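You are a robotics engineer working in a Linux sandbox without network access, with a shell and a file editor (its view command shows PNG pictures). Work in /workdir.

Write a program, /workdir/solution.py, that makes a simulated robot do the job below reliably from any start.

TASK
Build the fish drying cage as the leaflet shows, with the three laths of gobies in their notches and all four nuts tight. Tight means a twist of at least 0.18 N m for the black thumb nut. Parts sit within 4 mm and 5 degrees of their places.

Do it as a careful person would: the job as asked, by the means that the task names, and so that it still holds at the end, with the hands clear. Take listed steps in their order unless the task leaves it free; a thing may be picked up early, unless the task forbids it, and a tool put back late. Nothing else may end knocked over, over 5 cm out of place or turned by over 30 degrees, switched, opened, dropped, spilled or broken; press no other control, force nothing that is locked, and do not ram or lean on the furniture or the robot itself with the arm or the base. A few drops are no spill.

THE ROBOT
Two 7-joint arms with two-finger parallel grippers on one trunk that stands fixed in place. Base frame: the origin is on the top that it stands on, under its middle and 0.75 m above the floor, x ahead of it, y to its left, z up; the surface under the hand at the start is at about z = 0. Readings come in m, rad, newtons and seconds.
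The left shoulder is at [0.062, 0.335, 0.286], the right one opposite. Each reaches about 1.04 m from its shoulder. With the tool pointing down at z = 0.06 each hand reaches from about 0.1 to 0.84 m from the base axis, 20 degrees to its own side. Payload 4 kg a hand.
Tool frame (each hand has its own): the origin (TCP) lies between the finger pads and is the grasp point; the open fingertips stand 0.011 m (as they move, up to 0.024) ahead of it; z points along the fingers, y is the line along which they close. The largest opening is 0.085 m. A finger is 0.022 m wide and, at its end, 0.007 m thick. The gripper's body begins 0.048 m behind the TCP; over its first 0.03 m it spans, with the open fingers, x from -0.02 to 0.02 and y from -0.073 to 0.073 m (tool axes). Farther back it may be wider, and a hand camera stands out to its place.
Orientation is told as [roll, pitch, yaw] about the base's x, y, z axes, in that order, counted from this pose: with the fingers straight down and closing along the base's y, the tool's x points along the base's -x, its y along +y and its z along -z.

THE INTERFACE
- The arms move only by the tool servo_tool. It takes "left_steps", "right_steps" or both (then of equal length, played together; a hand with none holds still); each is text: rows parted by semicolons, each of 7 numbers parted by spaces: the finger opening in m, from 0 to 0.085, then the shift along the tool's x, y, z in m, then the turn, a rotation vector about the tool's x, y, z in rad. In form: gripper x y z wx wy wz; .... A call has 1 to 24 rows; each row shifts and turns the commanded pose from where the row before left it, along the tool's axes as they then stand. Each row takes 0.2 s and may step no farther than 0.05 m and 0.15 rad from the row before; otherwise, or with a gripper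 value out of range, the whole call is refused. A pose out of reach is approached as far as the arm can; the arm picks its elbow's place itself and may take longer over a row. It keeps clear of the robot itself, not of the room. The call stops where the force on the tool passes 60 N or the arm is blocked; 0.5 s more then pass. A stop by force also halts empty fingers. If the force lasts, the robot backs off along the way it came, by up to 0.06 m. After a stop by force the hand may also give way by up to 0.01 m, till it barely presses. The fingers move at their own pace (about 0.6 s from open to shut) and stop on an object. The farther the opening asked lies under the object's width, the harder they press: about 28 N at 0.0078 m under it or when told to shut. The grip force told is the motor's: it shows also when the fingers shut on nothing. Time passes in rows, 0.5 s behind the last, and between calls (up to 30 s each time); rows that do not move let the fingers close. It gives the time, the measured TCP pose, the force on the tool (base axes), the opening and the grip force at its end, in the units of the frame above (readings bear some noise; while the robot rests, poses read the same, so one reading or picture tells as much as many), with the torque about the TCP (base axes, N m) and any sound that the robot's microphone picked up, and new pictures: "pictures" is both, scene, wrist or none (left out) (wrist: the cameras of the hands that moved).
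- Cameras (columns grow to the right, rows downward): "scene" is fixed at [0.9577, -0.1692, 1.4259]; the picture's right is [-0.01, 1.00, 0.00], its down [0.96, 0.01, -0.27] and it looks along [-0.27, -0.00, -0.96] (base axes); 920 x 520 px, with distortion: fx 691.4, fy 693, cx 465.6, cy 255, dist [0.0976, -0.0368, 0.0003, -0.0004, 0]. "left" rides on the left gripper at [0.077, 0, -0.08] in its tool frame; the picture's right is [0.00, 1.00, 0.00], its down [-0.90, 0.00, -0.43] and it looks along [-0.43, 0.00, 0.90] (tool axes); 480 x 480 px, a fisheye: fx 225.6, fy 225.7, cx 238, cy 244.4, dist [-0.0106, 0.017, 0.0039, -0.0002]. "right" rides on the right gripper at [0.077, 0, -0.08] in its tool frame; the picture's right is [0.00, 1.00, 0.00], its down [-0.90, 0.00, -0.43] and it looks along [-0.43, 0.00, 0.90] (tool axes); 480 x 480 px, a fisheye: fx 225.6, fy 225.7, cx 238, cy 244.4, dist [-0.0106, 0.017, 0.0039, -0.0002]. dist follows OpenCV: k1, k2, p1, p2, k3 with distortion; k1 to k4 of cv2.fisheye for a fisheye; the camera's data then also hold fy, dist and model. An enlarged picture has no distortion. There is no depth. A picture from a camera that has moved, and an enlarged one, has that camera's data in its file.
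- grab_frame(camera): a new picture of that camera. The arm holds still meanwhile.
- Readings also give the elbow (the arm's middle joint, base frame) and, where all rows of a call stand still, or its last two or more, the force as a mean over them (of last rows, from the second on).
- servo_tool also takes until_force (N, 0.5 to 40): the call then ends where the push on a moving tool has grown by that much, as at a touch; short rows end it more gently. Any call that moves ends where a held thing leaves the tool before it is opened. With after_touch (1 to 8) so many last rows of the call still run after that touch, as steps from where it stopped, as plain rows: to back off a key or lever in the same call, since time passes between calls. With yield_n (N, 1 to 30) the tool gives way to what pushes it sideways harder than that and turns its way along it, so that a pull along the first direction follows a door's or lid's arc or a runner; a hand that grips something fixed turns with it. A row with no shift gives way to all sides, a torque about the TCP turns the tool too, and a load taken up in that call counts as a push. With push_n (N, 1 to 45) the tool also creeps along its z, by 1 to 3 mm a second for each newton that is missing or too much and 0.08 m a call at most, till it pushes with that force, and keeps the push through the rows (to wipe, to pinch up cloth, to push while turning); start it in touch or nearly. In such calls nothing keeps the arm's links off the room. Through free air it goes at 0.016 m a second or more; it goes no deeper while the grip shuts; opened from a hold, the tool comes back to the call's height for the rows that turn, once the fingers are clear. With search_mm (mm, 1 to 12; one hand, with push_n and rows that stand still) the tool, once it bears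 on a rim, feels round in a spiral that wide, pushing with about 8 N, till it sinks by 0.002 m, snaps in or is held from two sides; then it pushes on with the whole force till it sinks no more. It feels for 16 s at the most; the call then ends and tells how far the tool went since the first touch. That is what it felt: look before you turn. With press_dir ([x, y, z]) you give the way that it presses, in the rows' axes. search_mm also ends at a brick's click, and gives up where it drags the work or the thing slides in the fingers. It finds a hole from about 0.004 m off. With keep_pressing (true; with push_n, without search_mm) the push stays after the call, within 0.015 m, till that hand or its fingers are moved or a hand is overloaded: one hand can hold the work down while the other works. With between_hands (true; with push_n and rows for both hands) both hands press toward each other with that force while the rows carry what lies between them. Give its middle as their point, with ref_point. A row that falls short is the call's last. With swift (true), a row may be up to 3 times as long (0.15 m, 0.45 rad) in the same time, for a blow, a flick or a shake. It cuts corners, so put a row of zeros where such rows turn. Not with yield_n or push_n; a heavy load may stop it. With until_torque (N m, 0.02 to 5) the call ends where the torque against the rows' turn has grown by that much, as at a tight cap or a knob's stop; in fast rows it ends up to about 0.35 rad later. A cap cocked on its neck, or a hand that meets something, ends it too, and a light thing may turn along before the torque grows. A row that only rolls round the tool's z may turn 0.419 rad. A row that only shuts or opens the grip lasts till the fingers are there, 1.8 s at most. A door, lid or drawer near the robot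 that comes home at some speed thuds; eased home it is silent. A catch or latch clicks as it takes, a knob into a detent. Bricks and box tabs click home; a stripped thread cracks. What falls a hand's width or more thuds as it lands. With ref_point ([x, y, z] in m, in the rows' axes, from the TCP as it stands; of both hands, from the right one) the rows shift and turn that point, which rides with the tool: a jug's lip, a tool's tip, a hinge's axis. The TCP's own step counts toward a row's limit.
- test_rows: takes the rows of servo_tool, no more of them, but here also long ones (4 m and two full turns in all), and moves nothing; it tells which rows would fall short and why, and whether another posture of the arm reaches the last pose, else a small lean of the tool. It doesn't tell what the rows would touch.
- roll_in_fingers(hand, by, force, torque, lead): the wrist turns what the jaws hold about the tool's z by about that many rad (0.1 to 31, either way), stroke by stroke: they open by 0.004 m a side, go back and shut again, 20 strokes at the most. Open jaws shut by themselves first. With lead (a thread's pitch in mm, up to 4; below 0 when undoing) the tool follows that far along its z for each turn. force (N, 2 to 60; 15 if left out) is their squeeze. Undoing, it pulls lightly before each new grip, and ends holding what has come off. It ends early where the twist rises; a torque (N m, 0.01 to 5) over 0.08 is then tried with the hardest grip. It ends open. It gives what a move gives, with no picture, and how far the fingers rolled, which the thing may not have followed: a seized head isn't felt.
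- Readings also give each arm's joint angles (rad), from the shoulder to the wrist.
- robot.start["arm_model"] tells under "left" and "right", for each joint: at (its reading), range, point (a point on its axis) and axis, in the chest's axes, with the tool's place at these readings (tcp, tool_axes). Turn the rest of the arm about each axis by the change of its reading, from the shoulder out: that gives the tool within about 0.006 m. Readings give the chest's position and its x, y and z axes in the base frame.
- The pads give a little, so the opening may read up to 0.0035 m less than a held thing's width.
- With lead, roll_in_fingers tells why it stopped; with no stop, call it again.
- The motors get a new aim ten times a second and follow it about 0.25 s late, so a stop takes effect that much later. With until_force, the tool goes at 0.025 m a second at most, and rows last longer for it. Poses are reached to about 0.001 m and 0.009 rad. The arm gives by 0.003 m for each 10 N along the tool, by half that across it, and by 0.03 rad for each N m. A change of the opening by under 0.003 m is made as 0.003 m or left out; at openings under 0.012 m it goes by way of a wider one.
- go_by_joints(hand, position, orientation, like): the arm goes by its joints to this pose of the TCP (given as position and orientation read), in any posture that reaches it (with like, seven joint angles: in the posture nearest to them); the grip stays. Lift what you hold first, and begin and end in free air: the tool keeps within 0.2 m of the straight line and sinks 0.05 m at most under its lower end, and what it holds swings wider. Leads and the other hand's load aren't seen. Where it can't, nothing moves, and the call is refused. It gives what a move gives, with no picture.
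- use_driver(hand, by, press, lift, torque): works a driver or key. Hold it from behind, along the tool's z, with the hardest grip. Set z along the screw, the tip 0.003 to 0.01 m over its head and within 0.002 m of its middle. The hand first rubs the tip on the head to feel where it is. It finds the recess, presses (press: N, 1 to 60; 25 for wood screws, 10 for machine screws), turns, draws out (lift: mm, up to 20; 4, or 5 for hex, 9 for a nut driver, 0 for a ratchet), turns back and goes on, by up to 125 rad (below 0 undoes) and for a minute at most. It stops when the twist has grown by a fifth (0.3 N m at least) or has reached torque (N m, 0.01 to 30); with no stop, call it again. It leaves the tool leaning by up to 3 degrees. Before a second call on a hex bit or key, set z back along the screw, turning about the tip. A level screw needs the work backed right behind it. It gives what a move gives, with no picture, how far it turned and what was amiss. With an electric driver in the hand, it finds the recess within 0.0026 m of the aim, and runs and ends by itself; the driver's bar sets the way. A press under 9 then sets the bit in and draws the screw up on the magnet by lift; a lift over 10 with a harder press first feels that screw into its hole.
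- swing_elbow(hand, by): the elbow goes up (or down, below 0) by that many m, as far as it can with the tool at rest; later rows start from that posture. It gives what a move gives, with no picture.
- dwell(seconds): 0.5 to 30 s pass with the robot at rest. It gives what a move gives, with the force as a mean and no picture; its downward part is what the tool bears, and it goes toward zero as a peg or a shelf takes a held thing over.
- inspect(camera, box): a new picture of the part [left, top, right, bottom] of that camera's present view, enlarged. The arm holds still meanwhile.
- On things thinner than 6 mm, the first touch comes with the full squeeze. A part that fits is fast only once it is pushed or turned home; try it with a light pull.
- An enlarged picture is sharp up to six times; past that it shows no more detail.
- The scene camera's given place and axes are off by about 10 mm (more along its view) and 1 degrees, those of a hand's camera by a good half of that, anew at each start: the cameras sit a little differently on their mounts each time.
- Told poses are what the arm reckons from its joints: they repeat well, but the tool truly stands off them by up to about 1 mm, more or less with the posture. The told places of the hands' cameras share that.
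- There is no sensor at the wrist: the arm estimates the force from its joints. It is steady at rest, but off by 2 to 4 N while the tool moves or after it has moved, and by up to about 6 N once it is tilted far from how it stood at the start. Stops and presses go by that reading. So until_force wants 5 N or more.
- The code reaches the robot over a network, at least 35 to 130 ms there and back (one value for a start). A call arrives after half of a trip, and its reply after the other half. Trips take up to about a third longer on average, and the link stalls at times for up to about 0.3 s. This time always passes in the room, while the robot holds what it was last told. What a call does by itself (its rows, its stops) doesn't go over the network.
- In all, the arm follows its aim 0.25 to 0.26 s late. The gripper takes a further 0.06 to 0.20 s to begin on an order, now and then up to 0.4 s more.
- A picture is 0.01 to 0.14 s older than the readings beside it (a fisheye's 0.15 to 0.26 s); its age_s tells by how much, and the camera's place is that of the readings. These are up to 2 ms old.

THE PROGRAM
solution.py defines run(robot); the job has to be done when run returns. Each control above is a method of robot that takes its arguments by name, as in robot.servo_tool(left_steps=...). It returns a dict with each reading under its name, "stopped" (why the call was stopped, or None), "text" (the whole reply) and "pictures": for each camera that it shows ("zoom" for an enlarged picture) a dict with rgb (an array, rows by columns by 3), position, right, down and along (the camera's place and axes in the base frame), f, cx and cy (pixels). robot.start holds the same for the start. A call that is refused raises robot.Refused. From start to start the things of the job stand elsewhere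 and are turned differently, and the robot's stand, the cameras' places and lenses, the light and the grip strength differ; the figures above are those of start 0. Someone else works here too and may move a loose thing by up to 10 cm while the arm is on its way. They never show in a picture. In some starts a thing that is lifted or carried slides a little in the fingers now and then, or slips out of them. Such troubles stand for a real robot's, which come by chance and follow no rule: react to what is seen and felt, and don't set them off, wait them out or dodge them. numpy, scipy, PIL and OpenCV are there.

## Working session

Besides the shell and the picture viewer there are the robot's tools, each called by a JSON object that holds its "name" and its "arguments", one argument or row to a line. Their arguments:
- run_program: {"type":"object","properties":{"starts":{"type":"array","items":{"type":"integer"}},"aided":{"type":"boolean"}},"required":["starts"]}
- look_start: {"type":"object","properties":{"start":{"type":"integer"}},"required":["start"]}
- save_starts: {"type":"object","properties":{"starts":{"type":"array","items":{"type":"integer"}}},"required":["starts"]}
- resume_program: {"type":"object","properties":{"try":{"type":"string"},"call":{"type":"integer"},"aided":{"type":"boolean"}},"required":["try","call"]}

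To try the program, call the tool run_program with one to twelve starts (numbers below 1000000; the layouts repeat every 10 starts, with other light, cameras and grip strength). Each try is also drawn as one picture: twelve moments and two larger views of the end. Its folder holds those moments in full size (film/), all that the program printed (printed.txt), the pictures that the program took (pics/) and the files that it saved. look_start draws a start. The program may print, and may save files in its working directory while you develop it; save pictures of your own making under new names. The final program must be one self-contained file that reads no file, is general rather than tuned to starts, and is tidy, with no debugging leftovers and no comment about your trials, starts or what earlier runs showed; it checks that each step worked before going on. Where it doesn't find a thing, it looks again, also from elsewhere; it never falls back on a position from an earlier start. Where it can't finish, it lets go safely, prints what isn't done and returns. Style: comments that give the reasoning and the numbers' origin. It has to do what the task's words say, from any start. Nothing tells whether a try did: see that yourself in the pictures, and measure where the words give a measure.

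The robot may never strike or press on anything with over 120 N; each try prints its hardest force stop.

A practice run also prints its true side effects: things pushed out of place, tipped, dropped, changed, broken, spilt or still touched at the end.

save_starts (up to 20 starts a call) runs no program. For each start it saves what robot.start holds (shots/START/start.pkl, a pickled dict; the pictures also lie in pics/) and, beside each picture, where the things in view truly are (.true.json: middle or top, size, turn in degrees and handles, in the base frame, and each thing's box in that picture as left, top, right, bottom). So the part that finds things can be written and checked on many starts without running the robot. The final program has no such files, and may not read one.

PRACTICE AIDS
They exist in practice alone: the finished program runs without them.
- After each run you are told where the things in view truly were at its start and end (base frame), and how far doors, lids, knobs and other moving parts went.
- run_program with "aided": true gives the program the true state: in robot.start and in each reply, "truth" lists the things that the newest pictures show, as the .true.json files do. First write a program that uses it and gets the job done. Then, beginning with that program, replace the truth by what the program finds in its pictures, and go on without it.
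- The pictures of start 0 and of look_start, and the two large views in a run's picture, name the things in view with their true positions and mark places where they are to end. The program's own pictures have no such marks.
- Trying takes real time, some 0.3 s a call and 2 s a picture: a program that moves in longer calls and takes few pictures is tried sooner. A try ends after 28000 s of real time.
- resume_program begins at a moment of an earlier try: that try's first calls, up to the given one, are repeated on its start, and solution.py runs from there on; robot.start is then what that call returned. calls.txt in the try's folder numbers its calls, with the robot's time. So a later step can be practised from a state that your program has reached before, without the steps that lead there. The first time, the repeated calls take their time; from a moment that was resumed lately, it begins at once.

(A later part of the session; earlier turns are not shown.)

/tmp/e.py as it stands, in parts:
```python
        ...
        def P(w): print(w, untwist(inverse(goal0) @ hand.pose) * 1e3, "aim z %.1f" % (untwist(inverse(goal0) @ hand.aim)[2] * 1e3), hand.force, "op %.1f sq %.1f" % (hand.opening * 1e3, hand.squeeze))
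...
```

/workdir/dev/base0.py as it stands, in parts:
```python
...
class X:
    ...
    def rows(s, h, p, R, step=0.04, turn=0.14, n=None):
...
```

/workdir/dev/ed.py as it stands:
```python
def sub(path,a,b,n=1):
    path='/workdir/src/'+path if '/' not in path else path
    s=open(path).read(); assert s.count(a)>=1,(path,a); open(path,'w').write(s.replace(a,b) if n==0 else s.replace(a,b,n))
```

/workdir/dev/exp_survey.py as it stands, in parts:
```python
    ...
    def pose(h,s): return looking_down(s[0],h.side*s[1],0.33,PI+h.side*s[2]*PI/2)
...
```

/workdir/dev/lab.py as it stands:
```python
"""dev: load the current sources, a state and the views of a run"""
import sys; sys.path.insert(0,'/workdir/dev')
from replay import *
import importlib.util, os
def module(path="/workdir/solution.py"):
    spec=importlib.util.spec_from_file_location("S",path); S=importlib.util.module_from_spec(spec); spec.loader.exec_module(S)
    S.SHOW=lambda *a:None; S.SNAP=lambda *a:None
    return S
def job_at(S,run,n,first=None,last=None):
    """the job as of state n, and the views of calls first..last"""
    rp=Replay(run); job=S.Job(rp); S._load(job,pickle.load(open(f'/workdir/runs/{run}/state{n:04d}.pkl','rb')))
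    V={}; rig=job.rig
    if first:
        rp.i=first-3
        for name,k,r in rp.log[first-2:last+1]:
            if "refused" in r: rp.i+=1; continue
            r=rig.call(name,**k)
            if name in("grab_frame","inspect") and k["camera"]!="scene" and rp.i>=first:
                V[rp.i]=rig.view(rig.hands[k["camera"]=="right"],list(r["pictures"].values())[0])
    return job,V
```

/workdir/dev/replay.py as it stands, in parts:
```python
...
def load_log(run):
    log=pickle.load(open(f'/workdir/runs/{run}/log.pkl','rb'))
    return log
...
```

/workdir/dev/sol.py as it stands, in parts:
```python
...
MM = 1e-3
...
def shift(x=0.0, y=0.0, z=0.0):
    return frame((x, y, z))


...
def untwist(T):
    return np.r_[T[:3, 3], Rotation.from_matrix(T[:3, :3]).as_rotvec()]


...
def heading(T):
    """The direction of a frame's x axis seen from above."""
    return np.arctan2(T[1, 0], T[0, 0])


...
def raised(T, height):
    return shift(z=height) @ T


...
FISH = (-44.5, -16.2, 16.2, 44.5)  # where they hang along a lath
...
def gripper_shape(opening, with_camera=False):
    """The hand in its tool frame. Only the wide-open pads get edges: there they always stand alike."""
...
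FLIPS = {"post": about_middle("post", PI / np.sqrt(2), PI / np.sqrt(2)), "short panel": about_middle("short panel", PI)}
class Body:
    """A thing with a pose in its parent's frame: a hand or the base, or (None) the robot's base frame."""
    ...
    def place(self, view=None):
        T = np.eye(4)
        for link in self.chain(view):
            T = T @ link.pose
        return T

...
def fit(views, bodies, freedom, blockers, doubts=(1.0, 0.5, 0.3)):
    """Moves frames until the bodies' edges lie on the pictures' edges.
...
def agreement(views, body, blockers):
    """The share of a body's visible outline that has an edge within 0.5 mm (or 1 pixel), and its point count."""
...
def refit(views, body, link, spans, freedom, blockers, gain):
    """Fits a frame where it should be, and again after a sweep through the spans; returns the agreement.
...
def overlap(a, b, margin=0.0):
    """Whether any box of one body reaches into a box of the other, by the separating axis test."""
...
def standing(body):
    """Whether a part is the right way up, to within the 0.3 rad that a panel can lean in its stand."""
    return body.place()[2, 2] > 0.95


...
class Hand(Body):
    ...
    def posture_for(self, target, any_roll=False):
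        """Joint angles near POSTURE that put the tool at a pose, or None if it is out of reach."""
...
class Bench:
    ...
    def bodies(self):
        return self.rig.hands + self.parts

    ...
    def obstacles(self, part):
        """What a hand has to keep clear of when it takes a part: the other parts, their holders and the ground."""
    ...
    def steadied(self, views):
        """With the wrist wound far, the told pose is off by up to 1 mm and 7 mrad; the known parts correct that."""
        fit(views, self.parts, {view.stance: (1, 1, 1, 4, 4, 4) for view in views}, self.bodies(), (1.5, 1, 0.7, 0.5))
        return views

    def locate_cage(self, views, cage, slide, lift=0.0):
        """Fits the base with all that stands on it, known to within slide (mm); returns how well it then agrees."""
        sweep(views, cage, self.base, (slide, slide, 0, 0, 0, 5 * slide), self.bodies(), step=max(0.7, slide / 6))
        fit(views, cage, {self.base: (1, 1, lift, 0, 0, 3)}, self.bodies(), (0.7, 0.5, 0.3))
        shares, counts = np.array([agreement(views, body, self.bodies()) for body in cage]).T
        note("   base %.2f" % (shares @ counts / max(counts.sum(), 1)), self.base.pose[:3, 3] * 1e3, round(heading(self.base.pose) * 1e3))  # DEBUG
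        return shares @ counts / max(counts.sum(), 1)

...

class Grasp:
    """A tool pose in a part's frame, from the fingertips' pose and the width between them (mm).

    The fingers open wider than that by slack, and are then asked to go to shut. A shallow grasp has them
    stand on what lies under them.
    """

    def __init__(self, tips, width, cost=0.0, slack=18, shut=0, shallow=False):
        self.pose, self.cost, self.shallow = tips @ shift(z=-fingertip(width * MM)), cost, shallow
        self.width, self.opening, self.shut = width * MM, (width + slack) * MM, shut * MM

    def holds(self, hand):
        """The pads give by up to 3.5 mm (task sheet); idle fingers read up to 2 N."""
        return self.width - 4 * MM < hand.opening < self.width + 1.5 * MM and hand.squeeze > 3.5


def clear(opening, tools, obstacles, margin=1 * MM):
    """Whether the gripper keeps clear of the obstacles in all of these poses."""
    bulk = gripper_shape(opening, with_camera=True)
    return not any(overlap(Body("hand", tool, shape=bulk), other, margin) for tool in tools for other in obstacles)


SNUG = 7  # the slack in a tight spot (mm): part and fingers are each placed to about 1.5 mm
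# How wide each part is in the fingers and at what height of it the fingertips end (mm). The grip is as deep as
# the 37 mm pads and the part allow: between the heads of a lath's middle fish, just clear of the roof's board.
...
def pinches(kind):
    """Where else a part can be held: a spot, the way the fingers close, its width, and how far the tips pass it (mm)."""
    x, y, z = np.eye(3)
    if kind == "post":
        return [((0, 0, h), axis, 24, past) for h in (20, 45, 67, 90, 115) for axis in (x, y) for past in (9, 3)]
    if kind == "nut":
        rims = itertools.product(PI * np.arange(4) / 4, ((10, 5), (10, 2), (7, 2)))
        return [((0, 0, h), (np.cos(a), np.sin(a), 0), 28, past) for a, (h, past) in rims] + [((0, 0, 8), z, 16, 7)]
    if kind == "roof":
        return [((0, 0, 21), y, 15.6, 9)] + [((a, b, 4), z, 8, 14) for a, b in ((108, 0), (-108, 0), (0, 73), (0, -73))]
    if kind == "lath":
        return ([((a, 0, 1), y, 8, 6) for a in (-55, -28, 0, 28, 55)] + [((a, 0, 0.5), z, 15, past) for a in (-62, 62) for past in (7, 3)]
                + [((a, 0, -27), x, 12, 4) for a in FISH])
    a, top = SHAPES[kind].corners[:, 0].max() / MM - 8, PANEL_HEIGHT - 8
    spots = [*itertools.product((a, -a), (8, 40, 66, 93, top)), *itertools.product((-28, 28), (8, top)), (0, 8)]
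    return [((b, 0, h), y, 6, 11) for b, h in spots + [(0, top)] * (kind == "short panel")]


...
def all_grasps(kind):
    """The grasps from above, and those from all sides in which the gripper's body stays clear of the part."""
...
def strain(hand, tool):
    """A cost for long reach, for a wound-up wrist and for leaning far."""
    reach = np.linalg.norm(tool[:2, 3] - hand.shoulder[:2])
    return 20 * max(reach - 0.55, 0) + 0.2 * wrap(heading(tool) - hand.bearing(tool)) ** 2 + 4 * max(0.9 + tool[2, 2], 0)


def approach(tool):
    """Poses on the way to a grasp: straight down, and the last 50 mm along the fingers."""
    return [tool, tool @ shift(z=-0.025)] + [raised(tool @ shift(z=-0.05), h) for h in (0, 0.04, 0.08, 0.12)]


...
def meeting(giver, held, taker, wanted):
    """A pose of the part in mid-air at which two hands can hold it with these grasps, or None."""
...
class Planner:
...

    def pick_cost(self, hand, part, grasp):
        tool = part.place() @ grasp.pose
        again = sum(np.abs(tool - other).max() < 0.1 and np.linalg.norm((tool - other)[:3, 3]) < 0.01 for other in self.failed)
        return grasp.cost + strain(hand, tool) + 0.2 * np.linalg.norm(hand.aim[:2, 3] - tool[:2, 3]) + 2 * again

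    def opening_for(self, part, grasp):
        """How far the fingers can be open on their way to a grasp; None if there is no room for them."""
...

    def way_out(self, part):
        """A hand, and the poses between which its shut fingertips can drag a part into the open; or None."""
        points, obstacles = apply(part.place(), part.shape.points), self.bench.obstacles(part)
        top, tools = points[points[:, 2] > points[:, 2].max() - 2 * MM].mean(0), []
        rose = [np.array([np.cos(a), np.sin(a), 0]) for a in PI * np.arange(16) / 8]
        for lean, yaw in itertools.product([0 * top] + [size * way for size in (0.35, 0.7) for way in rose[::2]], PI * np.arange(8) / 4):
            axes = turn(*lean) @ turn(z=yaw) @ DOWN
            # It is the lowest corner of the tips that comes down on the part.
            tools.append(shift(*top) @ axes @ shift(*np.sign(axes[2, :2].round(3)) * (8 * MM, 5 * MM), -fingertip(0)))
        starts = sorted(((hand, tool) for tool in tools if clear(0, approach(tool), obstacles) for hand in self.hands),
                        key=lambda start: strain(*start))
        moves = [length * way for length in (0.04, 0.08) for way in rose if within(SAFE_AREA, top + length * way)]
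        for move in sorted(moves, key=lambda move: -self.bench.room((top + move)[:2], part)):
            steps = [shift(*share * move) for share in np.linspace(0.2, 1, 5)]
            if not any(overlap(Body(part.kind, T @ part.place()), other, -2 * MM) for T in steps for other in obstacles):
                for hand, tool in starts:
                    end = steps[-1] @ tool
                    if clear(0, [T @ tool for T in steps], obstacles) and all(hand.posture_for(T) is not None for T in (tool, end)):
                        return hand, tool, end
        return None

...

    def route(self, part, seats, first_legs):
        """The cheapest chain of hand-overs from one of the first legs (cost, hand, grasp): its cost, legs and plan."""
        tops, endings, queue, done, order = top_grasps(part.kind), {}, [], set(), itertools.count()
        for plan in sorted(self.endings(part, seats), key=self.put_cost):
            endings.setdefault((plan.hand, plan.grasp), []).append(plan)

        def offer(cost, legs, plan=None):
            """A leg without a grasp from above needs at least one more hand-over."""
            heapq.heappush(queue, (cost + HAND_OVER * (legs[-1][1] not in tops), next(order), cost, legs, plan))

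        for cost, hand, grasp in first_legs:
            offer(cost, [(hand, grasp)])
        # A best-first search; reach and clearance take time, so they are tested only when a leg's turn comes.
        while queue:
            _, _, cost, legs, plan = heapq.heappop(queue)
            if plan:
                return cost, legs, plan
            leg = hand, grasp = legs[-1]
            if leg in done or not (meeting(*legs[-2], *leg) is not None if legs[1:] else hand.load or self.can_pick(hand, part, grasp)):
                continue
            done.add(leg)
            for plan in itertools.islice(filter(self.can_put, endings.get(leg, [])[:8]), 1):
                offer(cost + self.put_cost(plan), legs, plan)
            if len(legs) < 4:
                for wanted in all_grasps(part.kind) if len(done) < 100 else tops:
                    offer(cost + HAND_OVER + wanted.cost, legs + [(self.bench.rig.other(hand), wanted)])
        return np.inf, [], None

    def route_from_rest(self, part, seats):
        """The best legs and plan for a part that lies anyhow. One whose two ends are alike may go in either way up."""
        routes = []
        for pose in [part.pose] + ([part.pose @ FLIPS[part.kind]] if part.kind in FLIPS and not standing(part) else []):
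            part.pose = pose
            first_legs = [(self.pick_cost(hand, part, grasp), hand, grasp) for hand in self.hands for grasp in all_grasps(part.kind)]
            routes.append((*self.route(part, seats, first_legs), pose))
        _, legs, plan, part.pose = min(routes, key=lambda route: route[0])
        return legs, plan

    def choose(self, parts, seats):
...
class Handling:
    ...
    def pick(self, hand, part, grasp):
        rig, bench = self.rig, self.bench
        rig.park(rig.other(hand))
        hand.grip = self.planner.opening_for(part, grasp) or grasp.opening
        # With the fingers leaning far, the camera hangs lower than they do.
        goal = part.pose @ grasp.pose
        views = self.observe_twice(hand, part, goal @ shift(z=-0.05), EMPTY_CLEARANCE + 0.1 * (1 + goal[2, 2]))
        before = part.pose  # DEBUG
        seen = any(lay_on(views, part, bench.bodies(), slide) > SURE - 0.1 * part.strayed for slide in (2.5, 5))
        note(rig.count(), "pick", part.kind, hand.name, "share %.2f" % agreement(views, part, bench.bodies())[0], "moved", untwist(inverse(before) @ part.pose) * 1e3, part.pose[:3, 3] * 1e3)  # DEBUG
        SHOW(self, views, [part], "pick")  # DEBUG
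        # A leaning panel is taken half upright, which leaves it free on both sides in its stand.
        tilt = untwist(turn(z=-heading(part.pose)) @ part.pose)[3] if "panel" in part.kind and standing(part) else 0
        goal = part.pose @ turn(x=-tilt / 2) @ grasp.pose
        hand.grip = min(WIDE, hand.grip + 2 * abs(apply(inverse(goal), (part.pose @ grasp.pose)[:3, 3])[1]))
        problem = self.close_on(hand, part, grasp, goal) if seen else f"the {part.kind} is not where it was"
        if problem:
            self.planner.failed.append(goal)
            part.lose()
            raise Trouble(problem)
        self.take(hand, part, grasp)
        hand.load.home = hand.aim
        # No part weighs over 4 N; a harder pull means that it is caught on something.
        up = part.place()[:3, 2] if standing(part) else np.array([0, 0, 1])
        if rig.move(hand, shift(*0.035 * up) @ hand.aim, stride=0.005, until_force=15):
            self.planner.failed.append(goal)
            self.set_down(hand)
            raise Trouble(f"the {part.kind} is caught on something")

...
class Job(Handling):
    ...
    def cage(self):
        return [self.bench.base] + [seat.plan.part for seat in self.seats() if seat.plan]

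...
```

View /tmp/a.png

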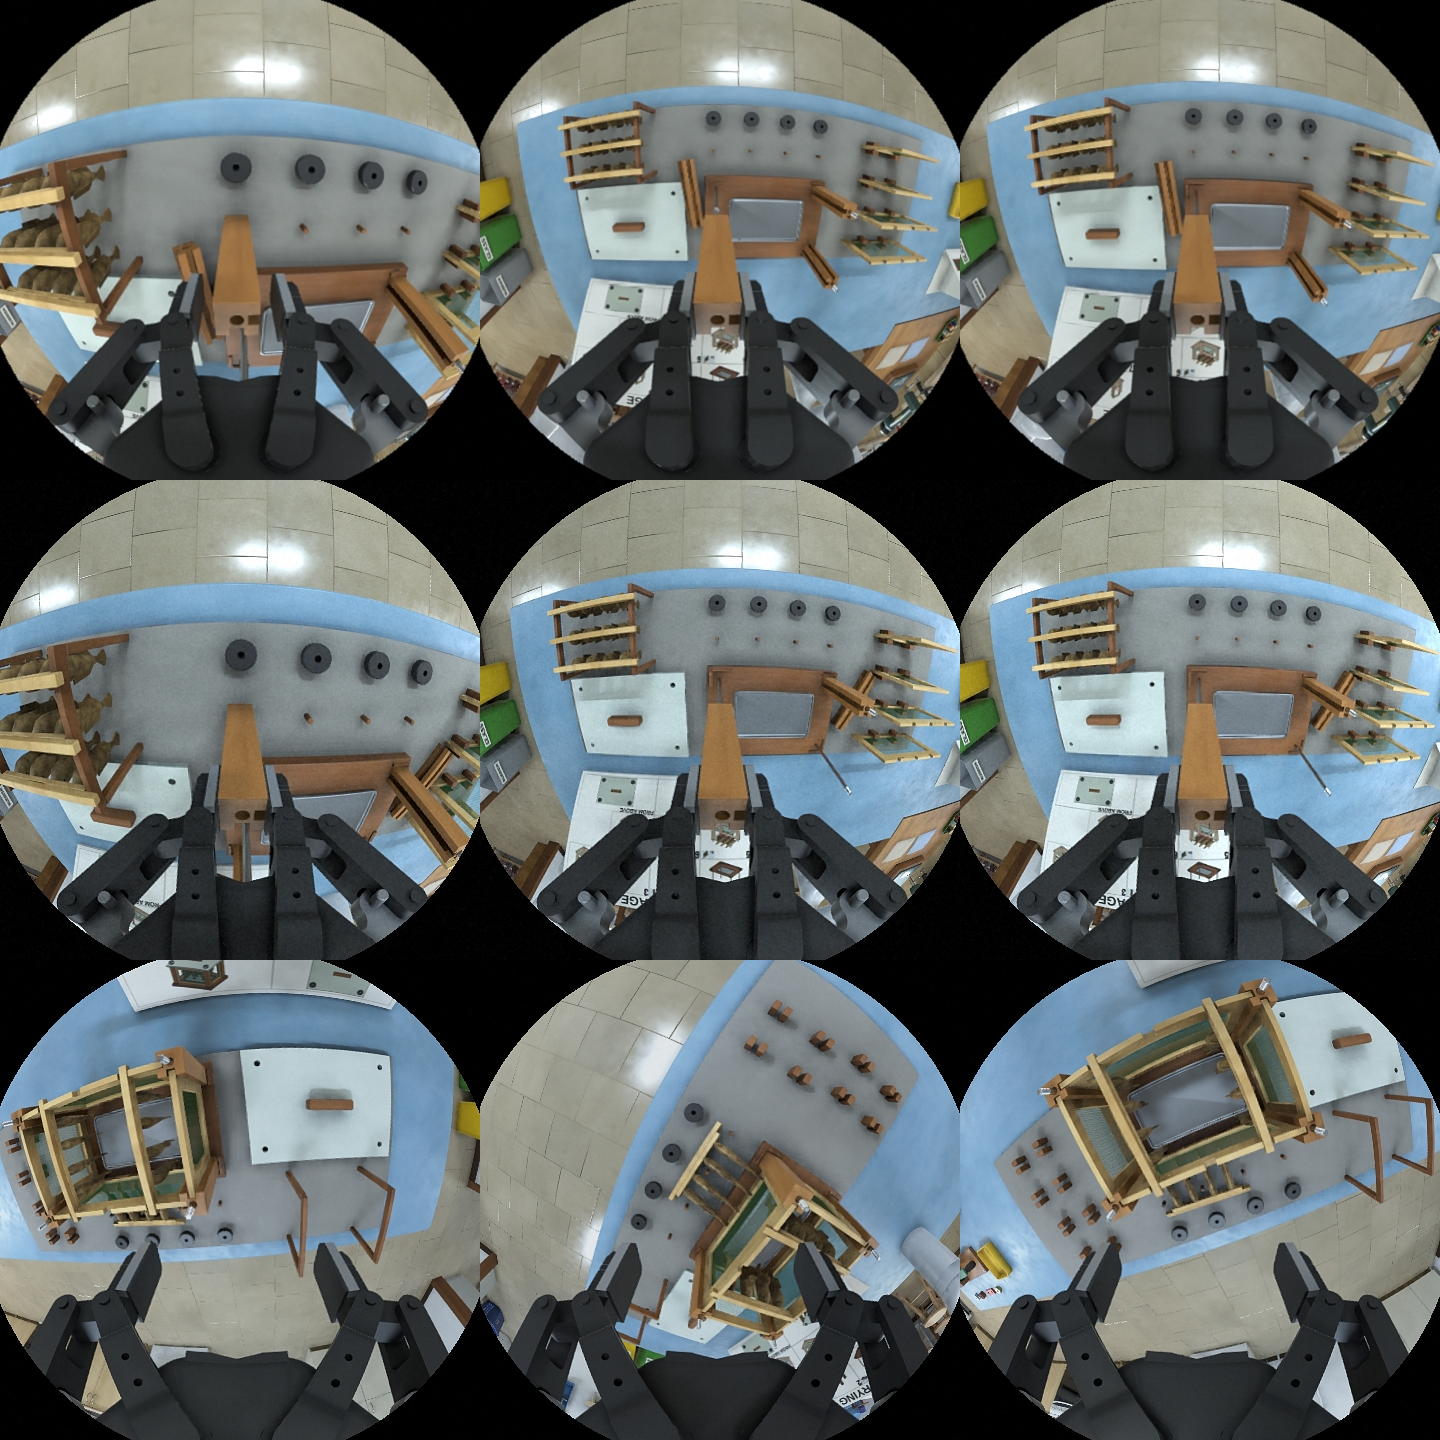

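```bash
cd /workdir/dev && cat > t21.py <<'EOF'
from lab import *
import collections,time
S=module("/workdir/dev/sol.py"); np.set_printoptions(precision=0,suppress=True,linewidth=200)
for a in sys.argv[1].split(','):
    run,n=a.split(':'); job,V=job_at(S,run if '_' in run else '023_start'+run,int(n)); b=job.bench; P=job.planner
    for part in [p for p in b.parts if p.strayed and p.parent is None]:
        print(a,part.kind,part.pose[:3,3]*1e3,(part.pose[:3,:3].T*100).tolist().__repr__()[:0],part.pose[:3,:3].T.ravel()*100)
        obs=b.obstacles(part); rows=[]
        for g in S.all_grasps(part.kind):
            tool=part.place()@g.pose
            if tool[2,2]>=-0.45: continue
            op=min(g.opening,g.width+0.007); bulk=S.gripper_shape(op,True); hits={}
            for o in obs:
                for T in S.approach(tool):
                    if S.overlap(S.Body('hand',T,shape=bulk),o,1e-3):
                        d=max([m for m in (0,1,2,3,5,8,12,20) if S.overlap(S.Body('hand',T,shape=bulk),o,(1-m)*1e-3)])
                        hits[o.kind]=max(hits.get(o.kind,0),d)
            rows.append((max(hits.values(),default=-1),S.untwist(g.pose@S.shift(z=.024))[:3]*1e3,round(g.width*1e3),tool[:3,2]*100,hits,[h.posture_for(tool) is not None for h in job.rig.hands]))
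        for r in sorted(rows,key=lambda r:r[0])[:int(sys.argv[2])]: print('   ',*r)
        t=time.time(); w=P.way_out(part); print('  way',w and (w[0].name,w[1][:3,3]*1e3,w[2][:3,3]*1e3),round(time.time()-t))
EOF
python3 t21.py 110:683,105:250,105:312,109:241 6
```

```text
110:683 lath [ 630. -211.   13.]  [  5. 100.   0.  38.  -2.  93.  92.  -5. -38.]
    0 [-44.  -4. -29.] 12 [-70.   4. -71.] {'holder': 0} [False, False]
    0 [-44.  -4. -29.] 12 [-70.   4. -71.] {'holder': 0} [False, False]
    0 [-44.  -4. -27.] 12 [-38.   2. -93.] {'holder': 0} [False, True]
    0 [-44.  -4. -25.] 12 [   0.    0. -100.] {'holder': 0} [False, True]
    0 [ 44.  -4. -27.] 12 [-38.   2. -93.] {'holder': 0} [False, False]
    0 [ 44.  -4. -29.] 12 [-70.   4. -71.] {'holder': 0} [False, False]
  way None 1
105:250 post [591. -17.  24.]  [  7. -49.  87. -12.  86.  49. -99. -13.   0.]
    3 [-3.  0. 46.] 24 [-44.  40. -80.] {'room': 2, 'base': 3, 'post': 3} [False, True]
    5 [-8.  0. 48.] 24 [-44.  40. -80.] {'room': 5, 'base': 5, 'post': 5} [False, True]
    8 [-6.  0. 26.] 24 [-75.  25. -61.] {'room': 8, 'holder': 8} [False, False]
    8 [-8.  0. 23.] 24 [-44.  40. -80.] {'room': 5, 'holder': 8} [False, True]
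    8 [-2.  0. 22.] 24 [-75.  25. -61.] {'room': 5, 'holder': 8} [False, False]
    8 [-2.  0. 22.] 24 [-75.  25. -61.] {'room': 8, 'holder': 8} [False, False]
  way ('right', array([523., -22.,  65.]), array([603., -22.,  65.])) 1
105:312 post [604. -21.  20.]  [   1.    0.  100.   -9.  100.   -0. -100.   -9.    1.]
    0 [-9.  0. 20.] 24 [  -1.   -0. -100.] {'lath': 0} [True, True]
    0 [-9.  0. 20.] 24 [  -1.   -0. -100.] {'lath': 0} [True, True]
    0 [-3.  0. 20.] 24 [  -1.   -0. -100.] {'lath': 0} [True, True]
    0 [-3.  0. 20.] 24 [  -1.   -0. -100.] {'lath': 0} [True, True]
    0 [-3.  0. 46.] 24 [-39.  -4. -92.] {'lath': 0} [True, False]
    0 [-3.  0. 46.] 24 [-39.  -4. -92.] {'lath': 0} [True, True]
  way ('left', array([528., -19.,  54.]), array([568., -19.,  54.])) 1
109:241 post [ 564. -384.   20.]  [  1.   0. 100.  47.  88.  -0. -88.  47.   0.]
    5 [-3.  0. 66.] 24 [ 33. -18. -93.] {'base': 5, 'long panel': 5} [True, True]
    5 [-3.  0. 66.] 24 [ 33. -18. -93.] {'base': 1, 'long panel': 5} [True, True]
    5 [ -9.   0. 115.] 24 [  -1.   -0. -100.] {'base': 5, 'long panel': 5} [False, True]
    5 [ -9.   0. 115.] 24 [  -1.   -0. -100.] {'long panel': 5} [False, True]
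    5 [ -3.   0. 115.] 24 [  -1.   -0. -100.] {'base': 5, 'long panel': 5} [False, True]
    5 [ -3.   0. 115.] 24 [  -1.   -0. -100.] {'long panel': 5} [False, True]
  way None 0
```

```bash
cd /workdir/dev && cat t19.py; python3 - <<'EOF'
from ed import sub
sub('70_plan.py','''        self.width, self.opening, self.shut = width * MM, (width + slack) * MM, shut * MM
''','''        self.width, self.shut = width * MM, shut * MM
        self.opening, self.snug = (width + slack) * MM, (width + min(slack, SNUG)) * MM
''')
sub('70_plan.py','''SNUG = 7  # the slack in a tight spot (mm): part and fingers are each placed to about 1.5 mm
''','')
sub('70_plan.py','''class Grasp:
''','''SNUG = 7  # the fingers' slack in a tight spot (mm): they and the part are each placed to about 1.5 mm


class Grasp:
''')
s=open('/workdir/src/70_plan.py').read()
a=s.index("    def pick_cost("); b=s.index("    def way_out(")
s=s[:a]+'''    def failures(self, tool):
        return sum(np.abs(tool - other).max() < 0.1 and np.linalg.norm((tool - other)[:3, 3]) < 0.01 for other in self.failed)

    def pick_cost(self, hand, part, grasp):
        tool = part.place() @ grasp.pose
        return grasp.cost + strain(hand, tool) + 0.2 * np.linalg.norm(hand.aim[:2, 3] - tool[:2, 3]) + 2 * self.failures(tool)

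    def can_pick(self, hand, part, grasp, margin=1 * MM):
        """With a margin below 0 the hand may brush other things, but not again where that went wrong."""
        tool, (ground, *things) = part.place() @ grasp.pose, self.bench.obstacles(part)
        return (tool[2, 2] < -0.45 and not (margin < 0 and self.failures(tool)) and clear(grasp.snug, approach(tool), [ground])
                and clear(grasp.snug, approach(tool), things, margin) and clear(grasp.width, [tool], things, margin)
                and all(hand.posture_for(T) is not None for T in (tool, raised(tool, 0.04))))

'''+s[b:]
open('/workdir/src/70_plan.py','w').write(s)
sub('70_plan.py','''    def route(self, part, seats, first_legs):''','''    def route(self, part, seats, first_legs, margin=1 * MM):''')
sub('70_plan.py','''            if leg in done or not (meeting(*legs[-2], *leg) is not None if legs[1:] else hand.load or self.can_pick(hand, part, grasp)):
                continue
''','''            if leg in done or legs[1:] and meeting(*legs[-2], *leg) is None:
                continue
            if not (legs[1:] or hand.load or self.can_pick(hand, part, grasp, margin)):
                continue
''')
sub('70_plan.py','''        routes = []
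        for pose in [part.pose] + ([part.pose @ FLIPS[part.kind]] if part.kind in FLIPS and not standing(part) else []):
            part.pose = pose
            first_legs = [(self.pick_cost(hand, part, grasp), hand, grasp) for hand in self.hands for grasp in all_grasps(part.kind)]
            routes.append((*self.route(part, seats, first_legs), pose))
        _, legs, plan, part.pose = min(routes, key=lambda route: route[0])
        return legs, plan
''','''        poses = [part.pose] + ([part.pose @ FLIPS[part.kind]] if part.kind in FLIPS and not standing(part) else [])
        # The hand's boxes stand up to 5 mm proud of its links, and it stops at a touch; so if need be, it tries a tight spot.
        for margin in np.array([1, -2, -5]) * MM:
            routes = []
            for part.pose in poses:
                first_legs = [(self.pick_cost(hand, part, grasp), hand, grasp) for hand in self.hands for grasp in all_grasps(part.kind)]
                routes.append((*self.route(part, seats, first_legs, margin), part.pose))
            _, legs, plan, part.pose = min(routes, key=lambda route: route[0])
            if plan:
                break
        return legs, plan
''')
sub('75_hands.py','''        hand.grip = self.planner.opening_for(part, grasp) or grasp.opening
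        # With the fingers leaning far, the camera hangs lower than they do.
        goal = part.pose @ grasp.pose
''','''        goal = part.pose @ grasp.pose
        hand.grip = grasp.opening if clear(grasp.opening, approach(goal), bench.obstacles(part)) else grasp.snug
        # With the fingers leaning far, the camera hangs lower than they do.
''')
sub('70_plan.py','''[((a, 0, 0.5), z, 15, past) for a in (-62, 62) for past in (7, 3)]
                + [((a, 0, -27), x, 12, 4) for a in FISH])''','''[((a, 0, 0.5), z, 15, past) for a in (-62, 62) for past in (7, 3)]
                + [((a, 0, 4), z, 8, 3) for a in (-72, 72)] + [((a, 0, -27), x, 12, 4) for a in FISH])''')
EOF
cd /workdir; cat src/*.py dev/hook.py > dev/sol.py; cd dev; python3 t18.py 105:250,105:312,109:241,110:683,106:430,102:574 2>&1 | grep  "route" | cut -c1-260
```

```text
# do the nominal plans survive the deeper grips?
from lab import *
import re
S=module("/workdir/dev/sol.py"); np.set_printoptions(precision=0,suppress=True,linewidth=200)
for run in sys.argv[1:]:
    out=[]
    for l in open(f'/workdir/runs/{run}/notes.txt'):
        m=re.match(r'== state (\d+) .* fill',l)
        if not m: continue
        job,_=job_at(S,run,int(m.group(1))); seats=job.next_task()[1]
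        if not isinstance(seats,list) or seats[0].kind in('post','nut','roof'): continue
        legs,plan=job.planner.choose([p for p in job.bench.of_kind(seats[0].kind) if p not in job.cage()],seats)
        out.append(f"{seats[0].kind[:2]}:{plan and plan.hand.name[0]}{len(legs)} {plan and round(np.degrees(np.arccos(-plan.grasp.pose[2,2])))}")
    print(run,out)
  route [] 1s
  route [('right', array([  15.,    0.,   20.,  127.,   -0., -127.]), 24.0), ('left', array([   0.,   -0.,  127., -179.,    0.,    0.]), 24.0)] 2s
  route [] 2s
  route [('right', array([-44.,  20., -27.,  69., -69.,  69.]), 12.0), ('left', array([ 73.,   0.,   1.,  -0., -90.,  -0.]), 8.0), ('right', array([ -0.,   0.,   9.,   0., 179.,   0.]), 8.0)] 3s
  route [('right', array([ 77., -23., 136., -69., -69., -69.]), np.float64(32.70000000000001)), ('left', array([ -5.,   0., 125., 178.,  -0.,  18.]), 6.0)] 1s
  route [('left', array([-16.,  20., -27.,  69., -69.,  69.]), 12.0), ('right', array([   5.,   -0.,   11., -178.,    0.,   18.]), 8.0)] 0s
```

```bash
cd /workdir && sed -n 228,252p runs/023_start102/notes.txt | cut -c1-150; sed -n 376,428p runs/023_start102/notes.txt | cut -c1-150
```

```text
   refit 0.90 0.90 [ 0.3  0.2  0.   1.3 -2.6  2.3] [ 0.3  0.2  0.   1.3 -2.6  2.3]
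#425    taker share 0.90 [ 0.4  0.3  0.3 -2.6  9.9 -3.4]
   miss [-0.2  0.4  0.   4.   2.   5.1]
   there 0.82 190
   opening 6.0 29.8 [ 1.5 -1.2 -0.6]
   refit 0.93 0.93 [ 0.5 -0.2  0.1 -4.9 -0.7 -1.6] [ 0.5 -0.2  0.1 -4.9 -0.7 -1.6]
#432    held share 0.93 [ 0.1  0.   0.   0.  -2.4  0. ] -> [ 0.6 -0.2  0.1 -4.9 -3.  -1.6]
   refit 0.93 0.93 [-0.3  0.   0.9  0.4 -0.6  1.3] [-0.3  0.   0.9  0.4 -0.6  1.3]
   refit 0.92 0.92 [-0.  -0.   0.   0.  -0.3  0.4] [-0.  -0.   0.   0.  -0.3  0.4]
#442 far share 0.92 [ 0.3 -0.2  1.  -4.5 -3.9  0.1] [2.6 3.  1.1]
   base 0.70 [473.8  26.6  27.7] 1565
   base 0.70 [473.8  26.6  27.7] 1565
   miss [ 0.7 -0.   0.4 -1.9 -3.   2.6]
   miss [-0.7  0.6  0.  -1.7 -2.9  2.2]
   miss [ 0.5 -0.3  0.  -1.9 -2.8  2.6]
#451    peck False [-0.  -0.5 -7.9  1.7 -1.8  2. ] [-1.4  0.9  2.6]
   miss [-0.1 -0.5  0.2 -1.3 -2.3  2.4]
   miss [-0.  -0.7 -0.2 -1.2 -1.5  3. ]
   home False [-0.6 -1.4 -0.8  1.7  3.2  3. ] [-1.4  1.1  4.8]
== state 459 t 601.1 inspect
   base 0.68 [474.8  26.6  26.9] 1565
   refit 0.87 0.87 [-0.  -0.3  0.4 -0.9  2.8  4.8] [-0.  -0.3  0.4 -0.9  2.8  4.8]
#466    placed long panel share 0.87 [-0.  -0.3  0.4 -0.9  2.8  5. ]
== state 466 t 605.9 fill
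plan 
#852    held share 0.94 [-0.1  0.  -0.1  0.  -1.2  0. ] -> [-0.1  0.2 -0.1  0.  -1.1 -0.8]
   refit 0.99 0.99 [ 0.7  0.   0.4  0.2 -0.1  0.4] [ 0.7  0.   0.4  0.2 -0.1  0.4]
   refit 0.99 0.99 [ 0.1 -0.   0.1  0.2 -0.   0.2] [ 0.1 -0.   0.1  0.2 -0.   0.2]
#862 far share 0.99 [ 0.7  0.2  0.5  0.3 -1.3 -0.2] [-0.2  1.4 -0.4]
   base 0.58 [472.5  26.1  26.7] 1560
   base 0.60 [472.2  25.7  26.7] 1569
   miss [ -0.7  -0.9  -0.5  -1.4   2.7 -12.3]
   miss [-0.1  0.3 -0.8 -1.6  2.7 -3.7]
#869    peck False [-0.4  0.2 -7.9 -2.2  1.5 -4. ] [0.4 0.2 1.6]
   call 870 servo_tool STOP stopped in row 5 (left hand): touch | t: 1307.0
   home True [-0.6  0.5  5.6 -0.2 -7.5 -4. ] [-0.6  0.5  0. ]
== state 873 t 1309.8 inspect
   base 0.60 [472.2  25.   27. ] 1570
   refit 0.86 0.96 [  0.3   0.6   1.6   5.5 -25.7   4.8] [  0.3  -0.1   4.    8.4 -66.1  -6.3]
#880    placed lath share 0.96 [  0.6  -0.6   4.    8.4 -66.1  -6.2]
SETBACK #880 the lath does not sit
== state 882 t 1318.1 recover
   base 0.61 [472.5  25.   27. ] 1567
== state 898 t 1339.0 fill
plan 
#905 pick lath left share 0.95 moved [-0.3  0.  -0.   2.2  2.5  1. ] [472.1  80.5 154.9]
   miss [-0.8 -0.  -0.5  3.4  6.6 -2.7]
   there 0.96 97
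   opening 8.0 31.0 [-0.7  1.3  2.3]
   refit 1.00 1.00 [-0.4 -0.1 -0.   0.1  0.   0.8] [-0.4 -0.1 -0.   0.1  0.   0.8]
#912    held share 1.00 [ 0.6  0.   1.   0.  -5.4  0. ] -> [ 0.2 -0.1  1.   0.1 -5.4  0.8]
   refit 0.98 0.98 [ 0.5 -0.  -0.4 -0.1  0.1 -0.3] [ 0.5 -0.  -0.4 -0.1  0.1 -0.3]
   refit 0.99 0.99 [ 0.1  0.  -0.4 -0.1  0.1  0. ] [ 0.1  0.  -0.4 -0.1  0.1  0. ]
#916 far share 0.99 [ 0.8 -0.   0.2 -0.1 -5.2  0.6] [-1.8  0.6 -0.3]
   base 0.59 [472.2  25.7  27. ] 1561
   base 0.63 [472.   25.5  27. ] 1570
   miss [ 0.9 -1.   0.6  3.4  5.8 -1.2]
   miss [-0.1 -0.  -0.1  0.2 -1.  -8.2]
   miss [-0.2 -0.5  0.1 -0.1 -0.7  0.3]
#925    peck False [-1.  -0.3 -6.9  0.2 -2.4  1.1] [-0.4  1.7  3. ]
   call 926 servo_tool STOP stopped in row 4 (left hand): touch | t: 1379.0
   home True [-1.3  0.   7.2  0.2 -9.4 -1.1] [0.5 2.4 1.1]
== state 929 t 1381.6 inspect
   base 0.61 [471.9  25.4  27.4] 1571
   refit 0.96 0.96 [ -0.9   0.2   3.   10.7 -44.4   2.5] [ -1.    0.2   3.2  11.  -51.2   1. ]
#936    placed lath share 0.96 [ -0.7  -0.2   3.   10.7 -44.4   2.6]
SETBACK #936 the lath does not sit
== state 938 t 1390.0 recover
   base 0.50 [473.3  25.5  27.4] 1563
   base 0.50 [473.2  25.5  27.4] 1562
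   base 0.46 [601.3  24.9  27.4] 1569
   base 0.25 [475.6 -32.2  27.4] 1615
SETBACK #954 the base is not to be seen
== state 956 t 1429.0 recover
   base 0.50 [473.2  25.5  27.4] 1563
   base 0.50 [473.2  25.5  27.4] 1563
   base 0.45 [601.3  24.9  27.4] 1569
   base 0.25 [475.7 -35.9  27.4] 1586
```

```bash
cd /workdir/dev && cat > t22.py <<'EOF'
from lab import *
S=module("/workdir/dev/sol.py"); np.set_printoptions(precision=1,suppress=True,linewidth=200)
for a in sys.argv[1].split(','):
    run,n,f,l=a.split(':'); run=run if '_' in run else '023_start'+run
    job,V=job_at(S,run,int(n),int(f),int(l)); b=job.bench; views=list(V.values()); cage=job.cage()
    T=[r for _,_,r in load_log(run)[:int(l)] if r.get('truth')][-1]['truth']
    print(a,len(views),'truth posts',[((np.array(x['centre'][:2])*1e3).round(0).tolist(),x['yaw']) for x in T if 'post' in x['name']])
    def shares(): return np.array([S.agreement(views,p,b.bodies())[0]*100 for p in cage]).round()
    views=b.steadied(views)
    print('  locate %.2f'%b.locate_cage(views,cage,8),shares(),b.base.pose[:3,3]*1e3)
    for k in range(2):
        for p in cage[1:]:
            if p.kind=='post': S.refit(views,p,p,(0,0,0,0,0,200),(0.5,0.5,0,2,2,50),b.bodies(),0.02)
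        freedom={p:{'post':(0.5,0.5,0,2,2,30),'base':(1,1,0,0,0,3)}.get(p.kind,(1,1,0,5,2,8)) for p in cage}
        S.fit(views,cage,freedom,b.bodies(),(1.0,0.7,0.5,0.3))
        print('  refit',shares(),b.base.pose[:3,3]*1e3,[((p.place()[:2,3]*1e3).round(0).tolist(),round(np.degrees(S.heading(p.place())),1)) for p in cage if p.kind=='post'])
EOF
python3 t22.py 102:938:940:954,102:347:383:398,110:683:668:683 2>&1 | cut -c1-250
```

```text
102:938:940:954 10 truth posts [([538.0, -76.0], 90.0), ([410.0, 126.0], -90.0), ([409.0, -74.0], -6.0), ([539.0, 124.0], 174.0)]
  locate 0.50 [76. 65. 48. 71. 41. 75. 71. 32. 28.] [473.3  25.5  27.4]
  refit [77. 71. 74. 75. 78. 82. 82. 70. 84.] [473.4  25.7  27.4] [([409.0, 127.0], np.float64(-89.4)), ([409.0, -74.0], np.float64(-5.8)), ([538.0, -75.0], np.float64(89.8)), ([538.0, 125.0], np.float64(174.1))]
  refit [77. 71. 74. 74. 78. 82. 82. 71. 84.] [473.4  25.7  27.4] [([409.0, 127.0], np.float64(-89.4)), ([409.0, -74.0], np.float64(-5.7)), ([538.0, -75.0], np.float64(89.8)), ([538.0, 125.0], np.float64(174.1))]
102:347:383:398 10 truth posts [([538.0, -74.0], 89.0), ([409.0, 126.0], -90.0), ([409.0, -74.0], 1.0), ([539.0, 125.0], 180.0)]
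  locate 0.82 [80. 81. 74. 82. 88. 84. 83.] [473.3  25.2  27.7]
  refit [84. 81. 82. 82. 88. 85. 86.] [473.4  24.9  27.7] [([408.0, 125.0], np.float64(-90.6)), ([408.0, -74.0], np.float64(1.4)), ([538.0, -75.0], np.float64(89.0)), ([539.0, 125.0], np.float64(179.9))]
  refit [84. 81. 82. 82. 88. 85. 86.] [473.4  24.9  27.7] [([408.0, 125.0], np.float64(-90.5)), ([408.0, -74.0], np.float64(1.4)), ([538.0, -75.0], np.float64(89.0)), ([539.0, 125.0], np.float64(179.9))]
110:683:668:683 10 truth posts [([537.0, -275.0], 95.0), ([537.0, -75.0], 179.0), ([408.0, -274.0], -2.0), ([407.0, -75.0], -90.0)]
  locate 0.79 [61. 85. 73. 59. 84. 84. 75. 87. 79. 84. 84.] [ 471.4 -174.3   27.3]
  refit [84. 86. 84. 86. 86. 91. 87. 92. 89. 87. 85.] [ 472.3 -174.8   27.3] [([407.0, -74.0], np.float64(-90.5)), ([407.0, -274.0], np.float64(-2.2)), ([537.0, -275.0], np.float64(94.5)), ([537.0, -74.0], np.float64(178.5))]
  refit [84. 86. 84. 85. 86. 91. 86. 92. 89. 89. 85.] [ 472.4 -174.8   27.3] [([407.0, -74.0], np.float64(-90.4)), ([407.0, -274.0], np.float64(-2.2)), ([537.0, -276.0], np.float64(94.2)), ([537.0, -74.0], np.float64(178.5))]
```

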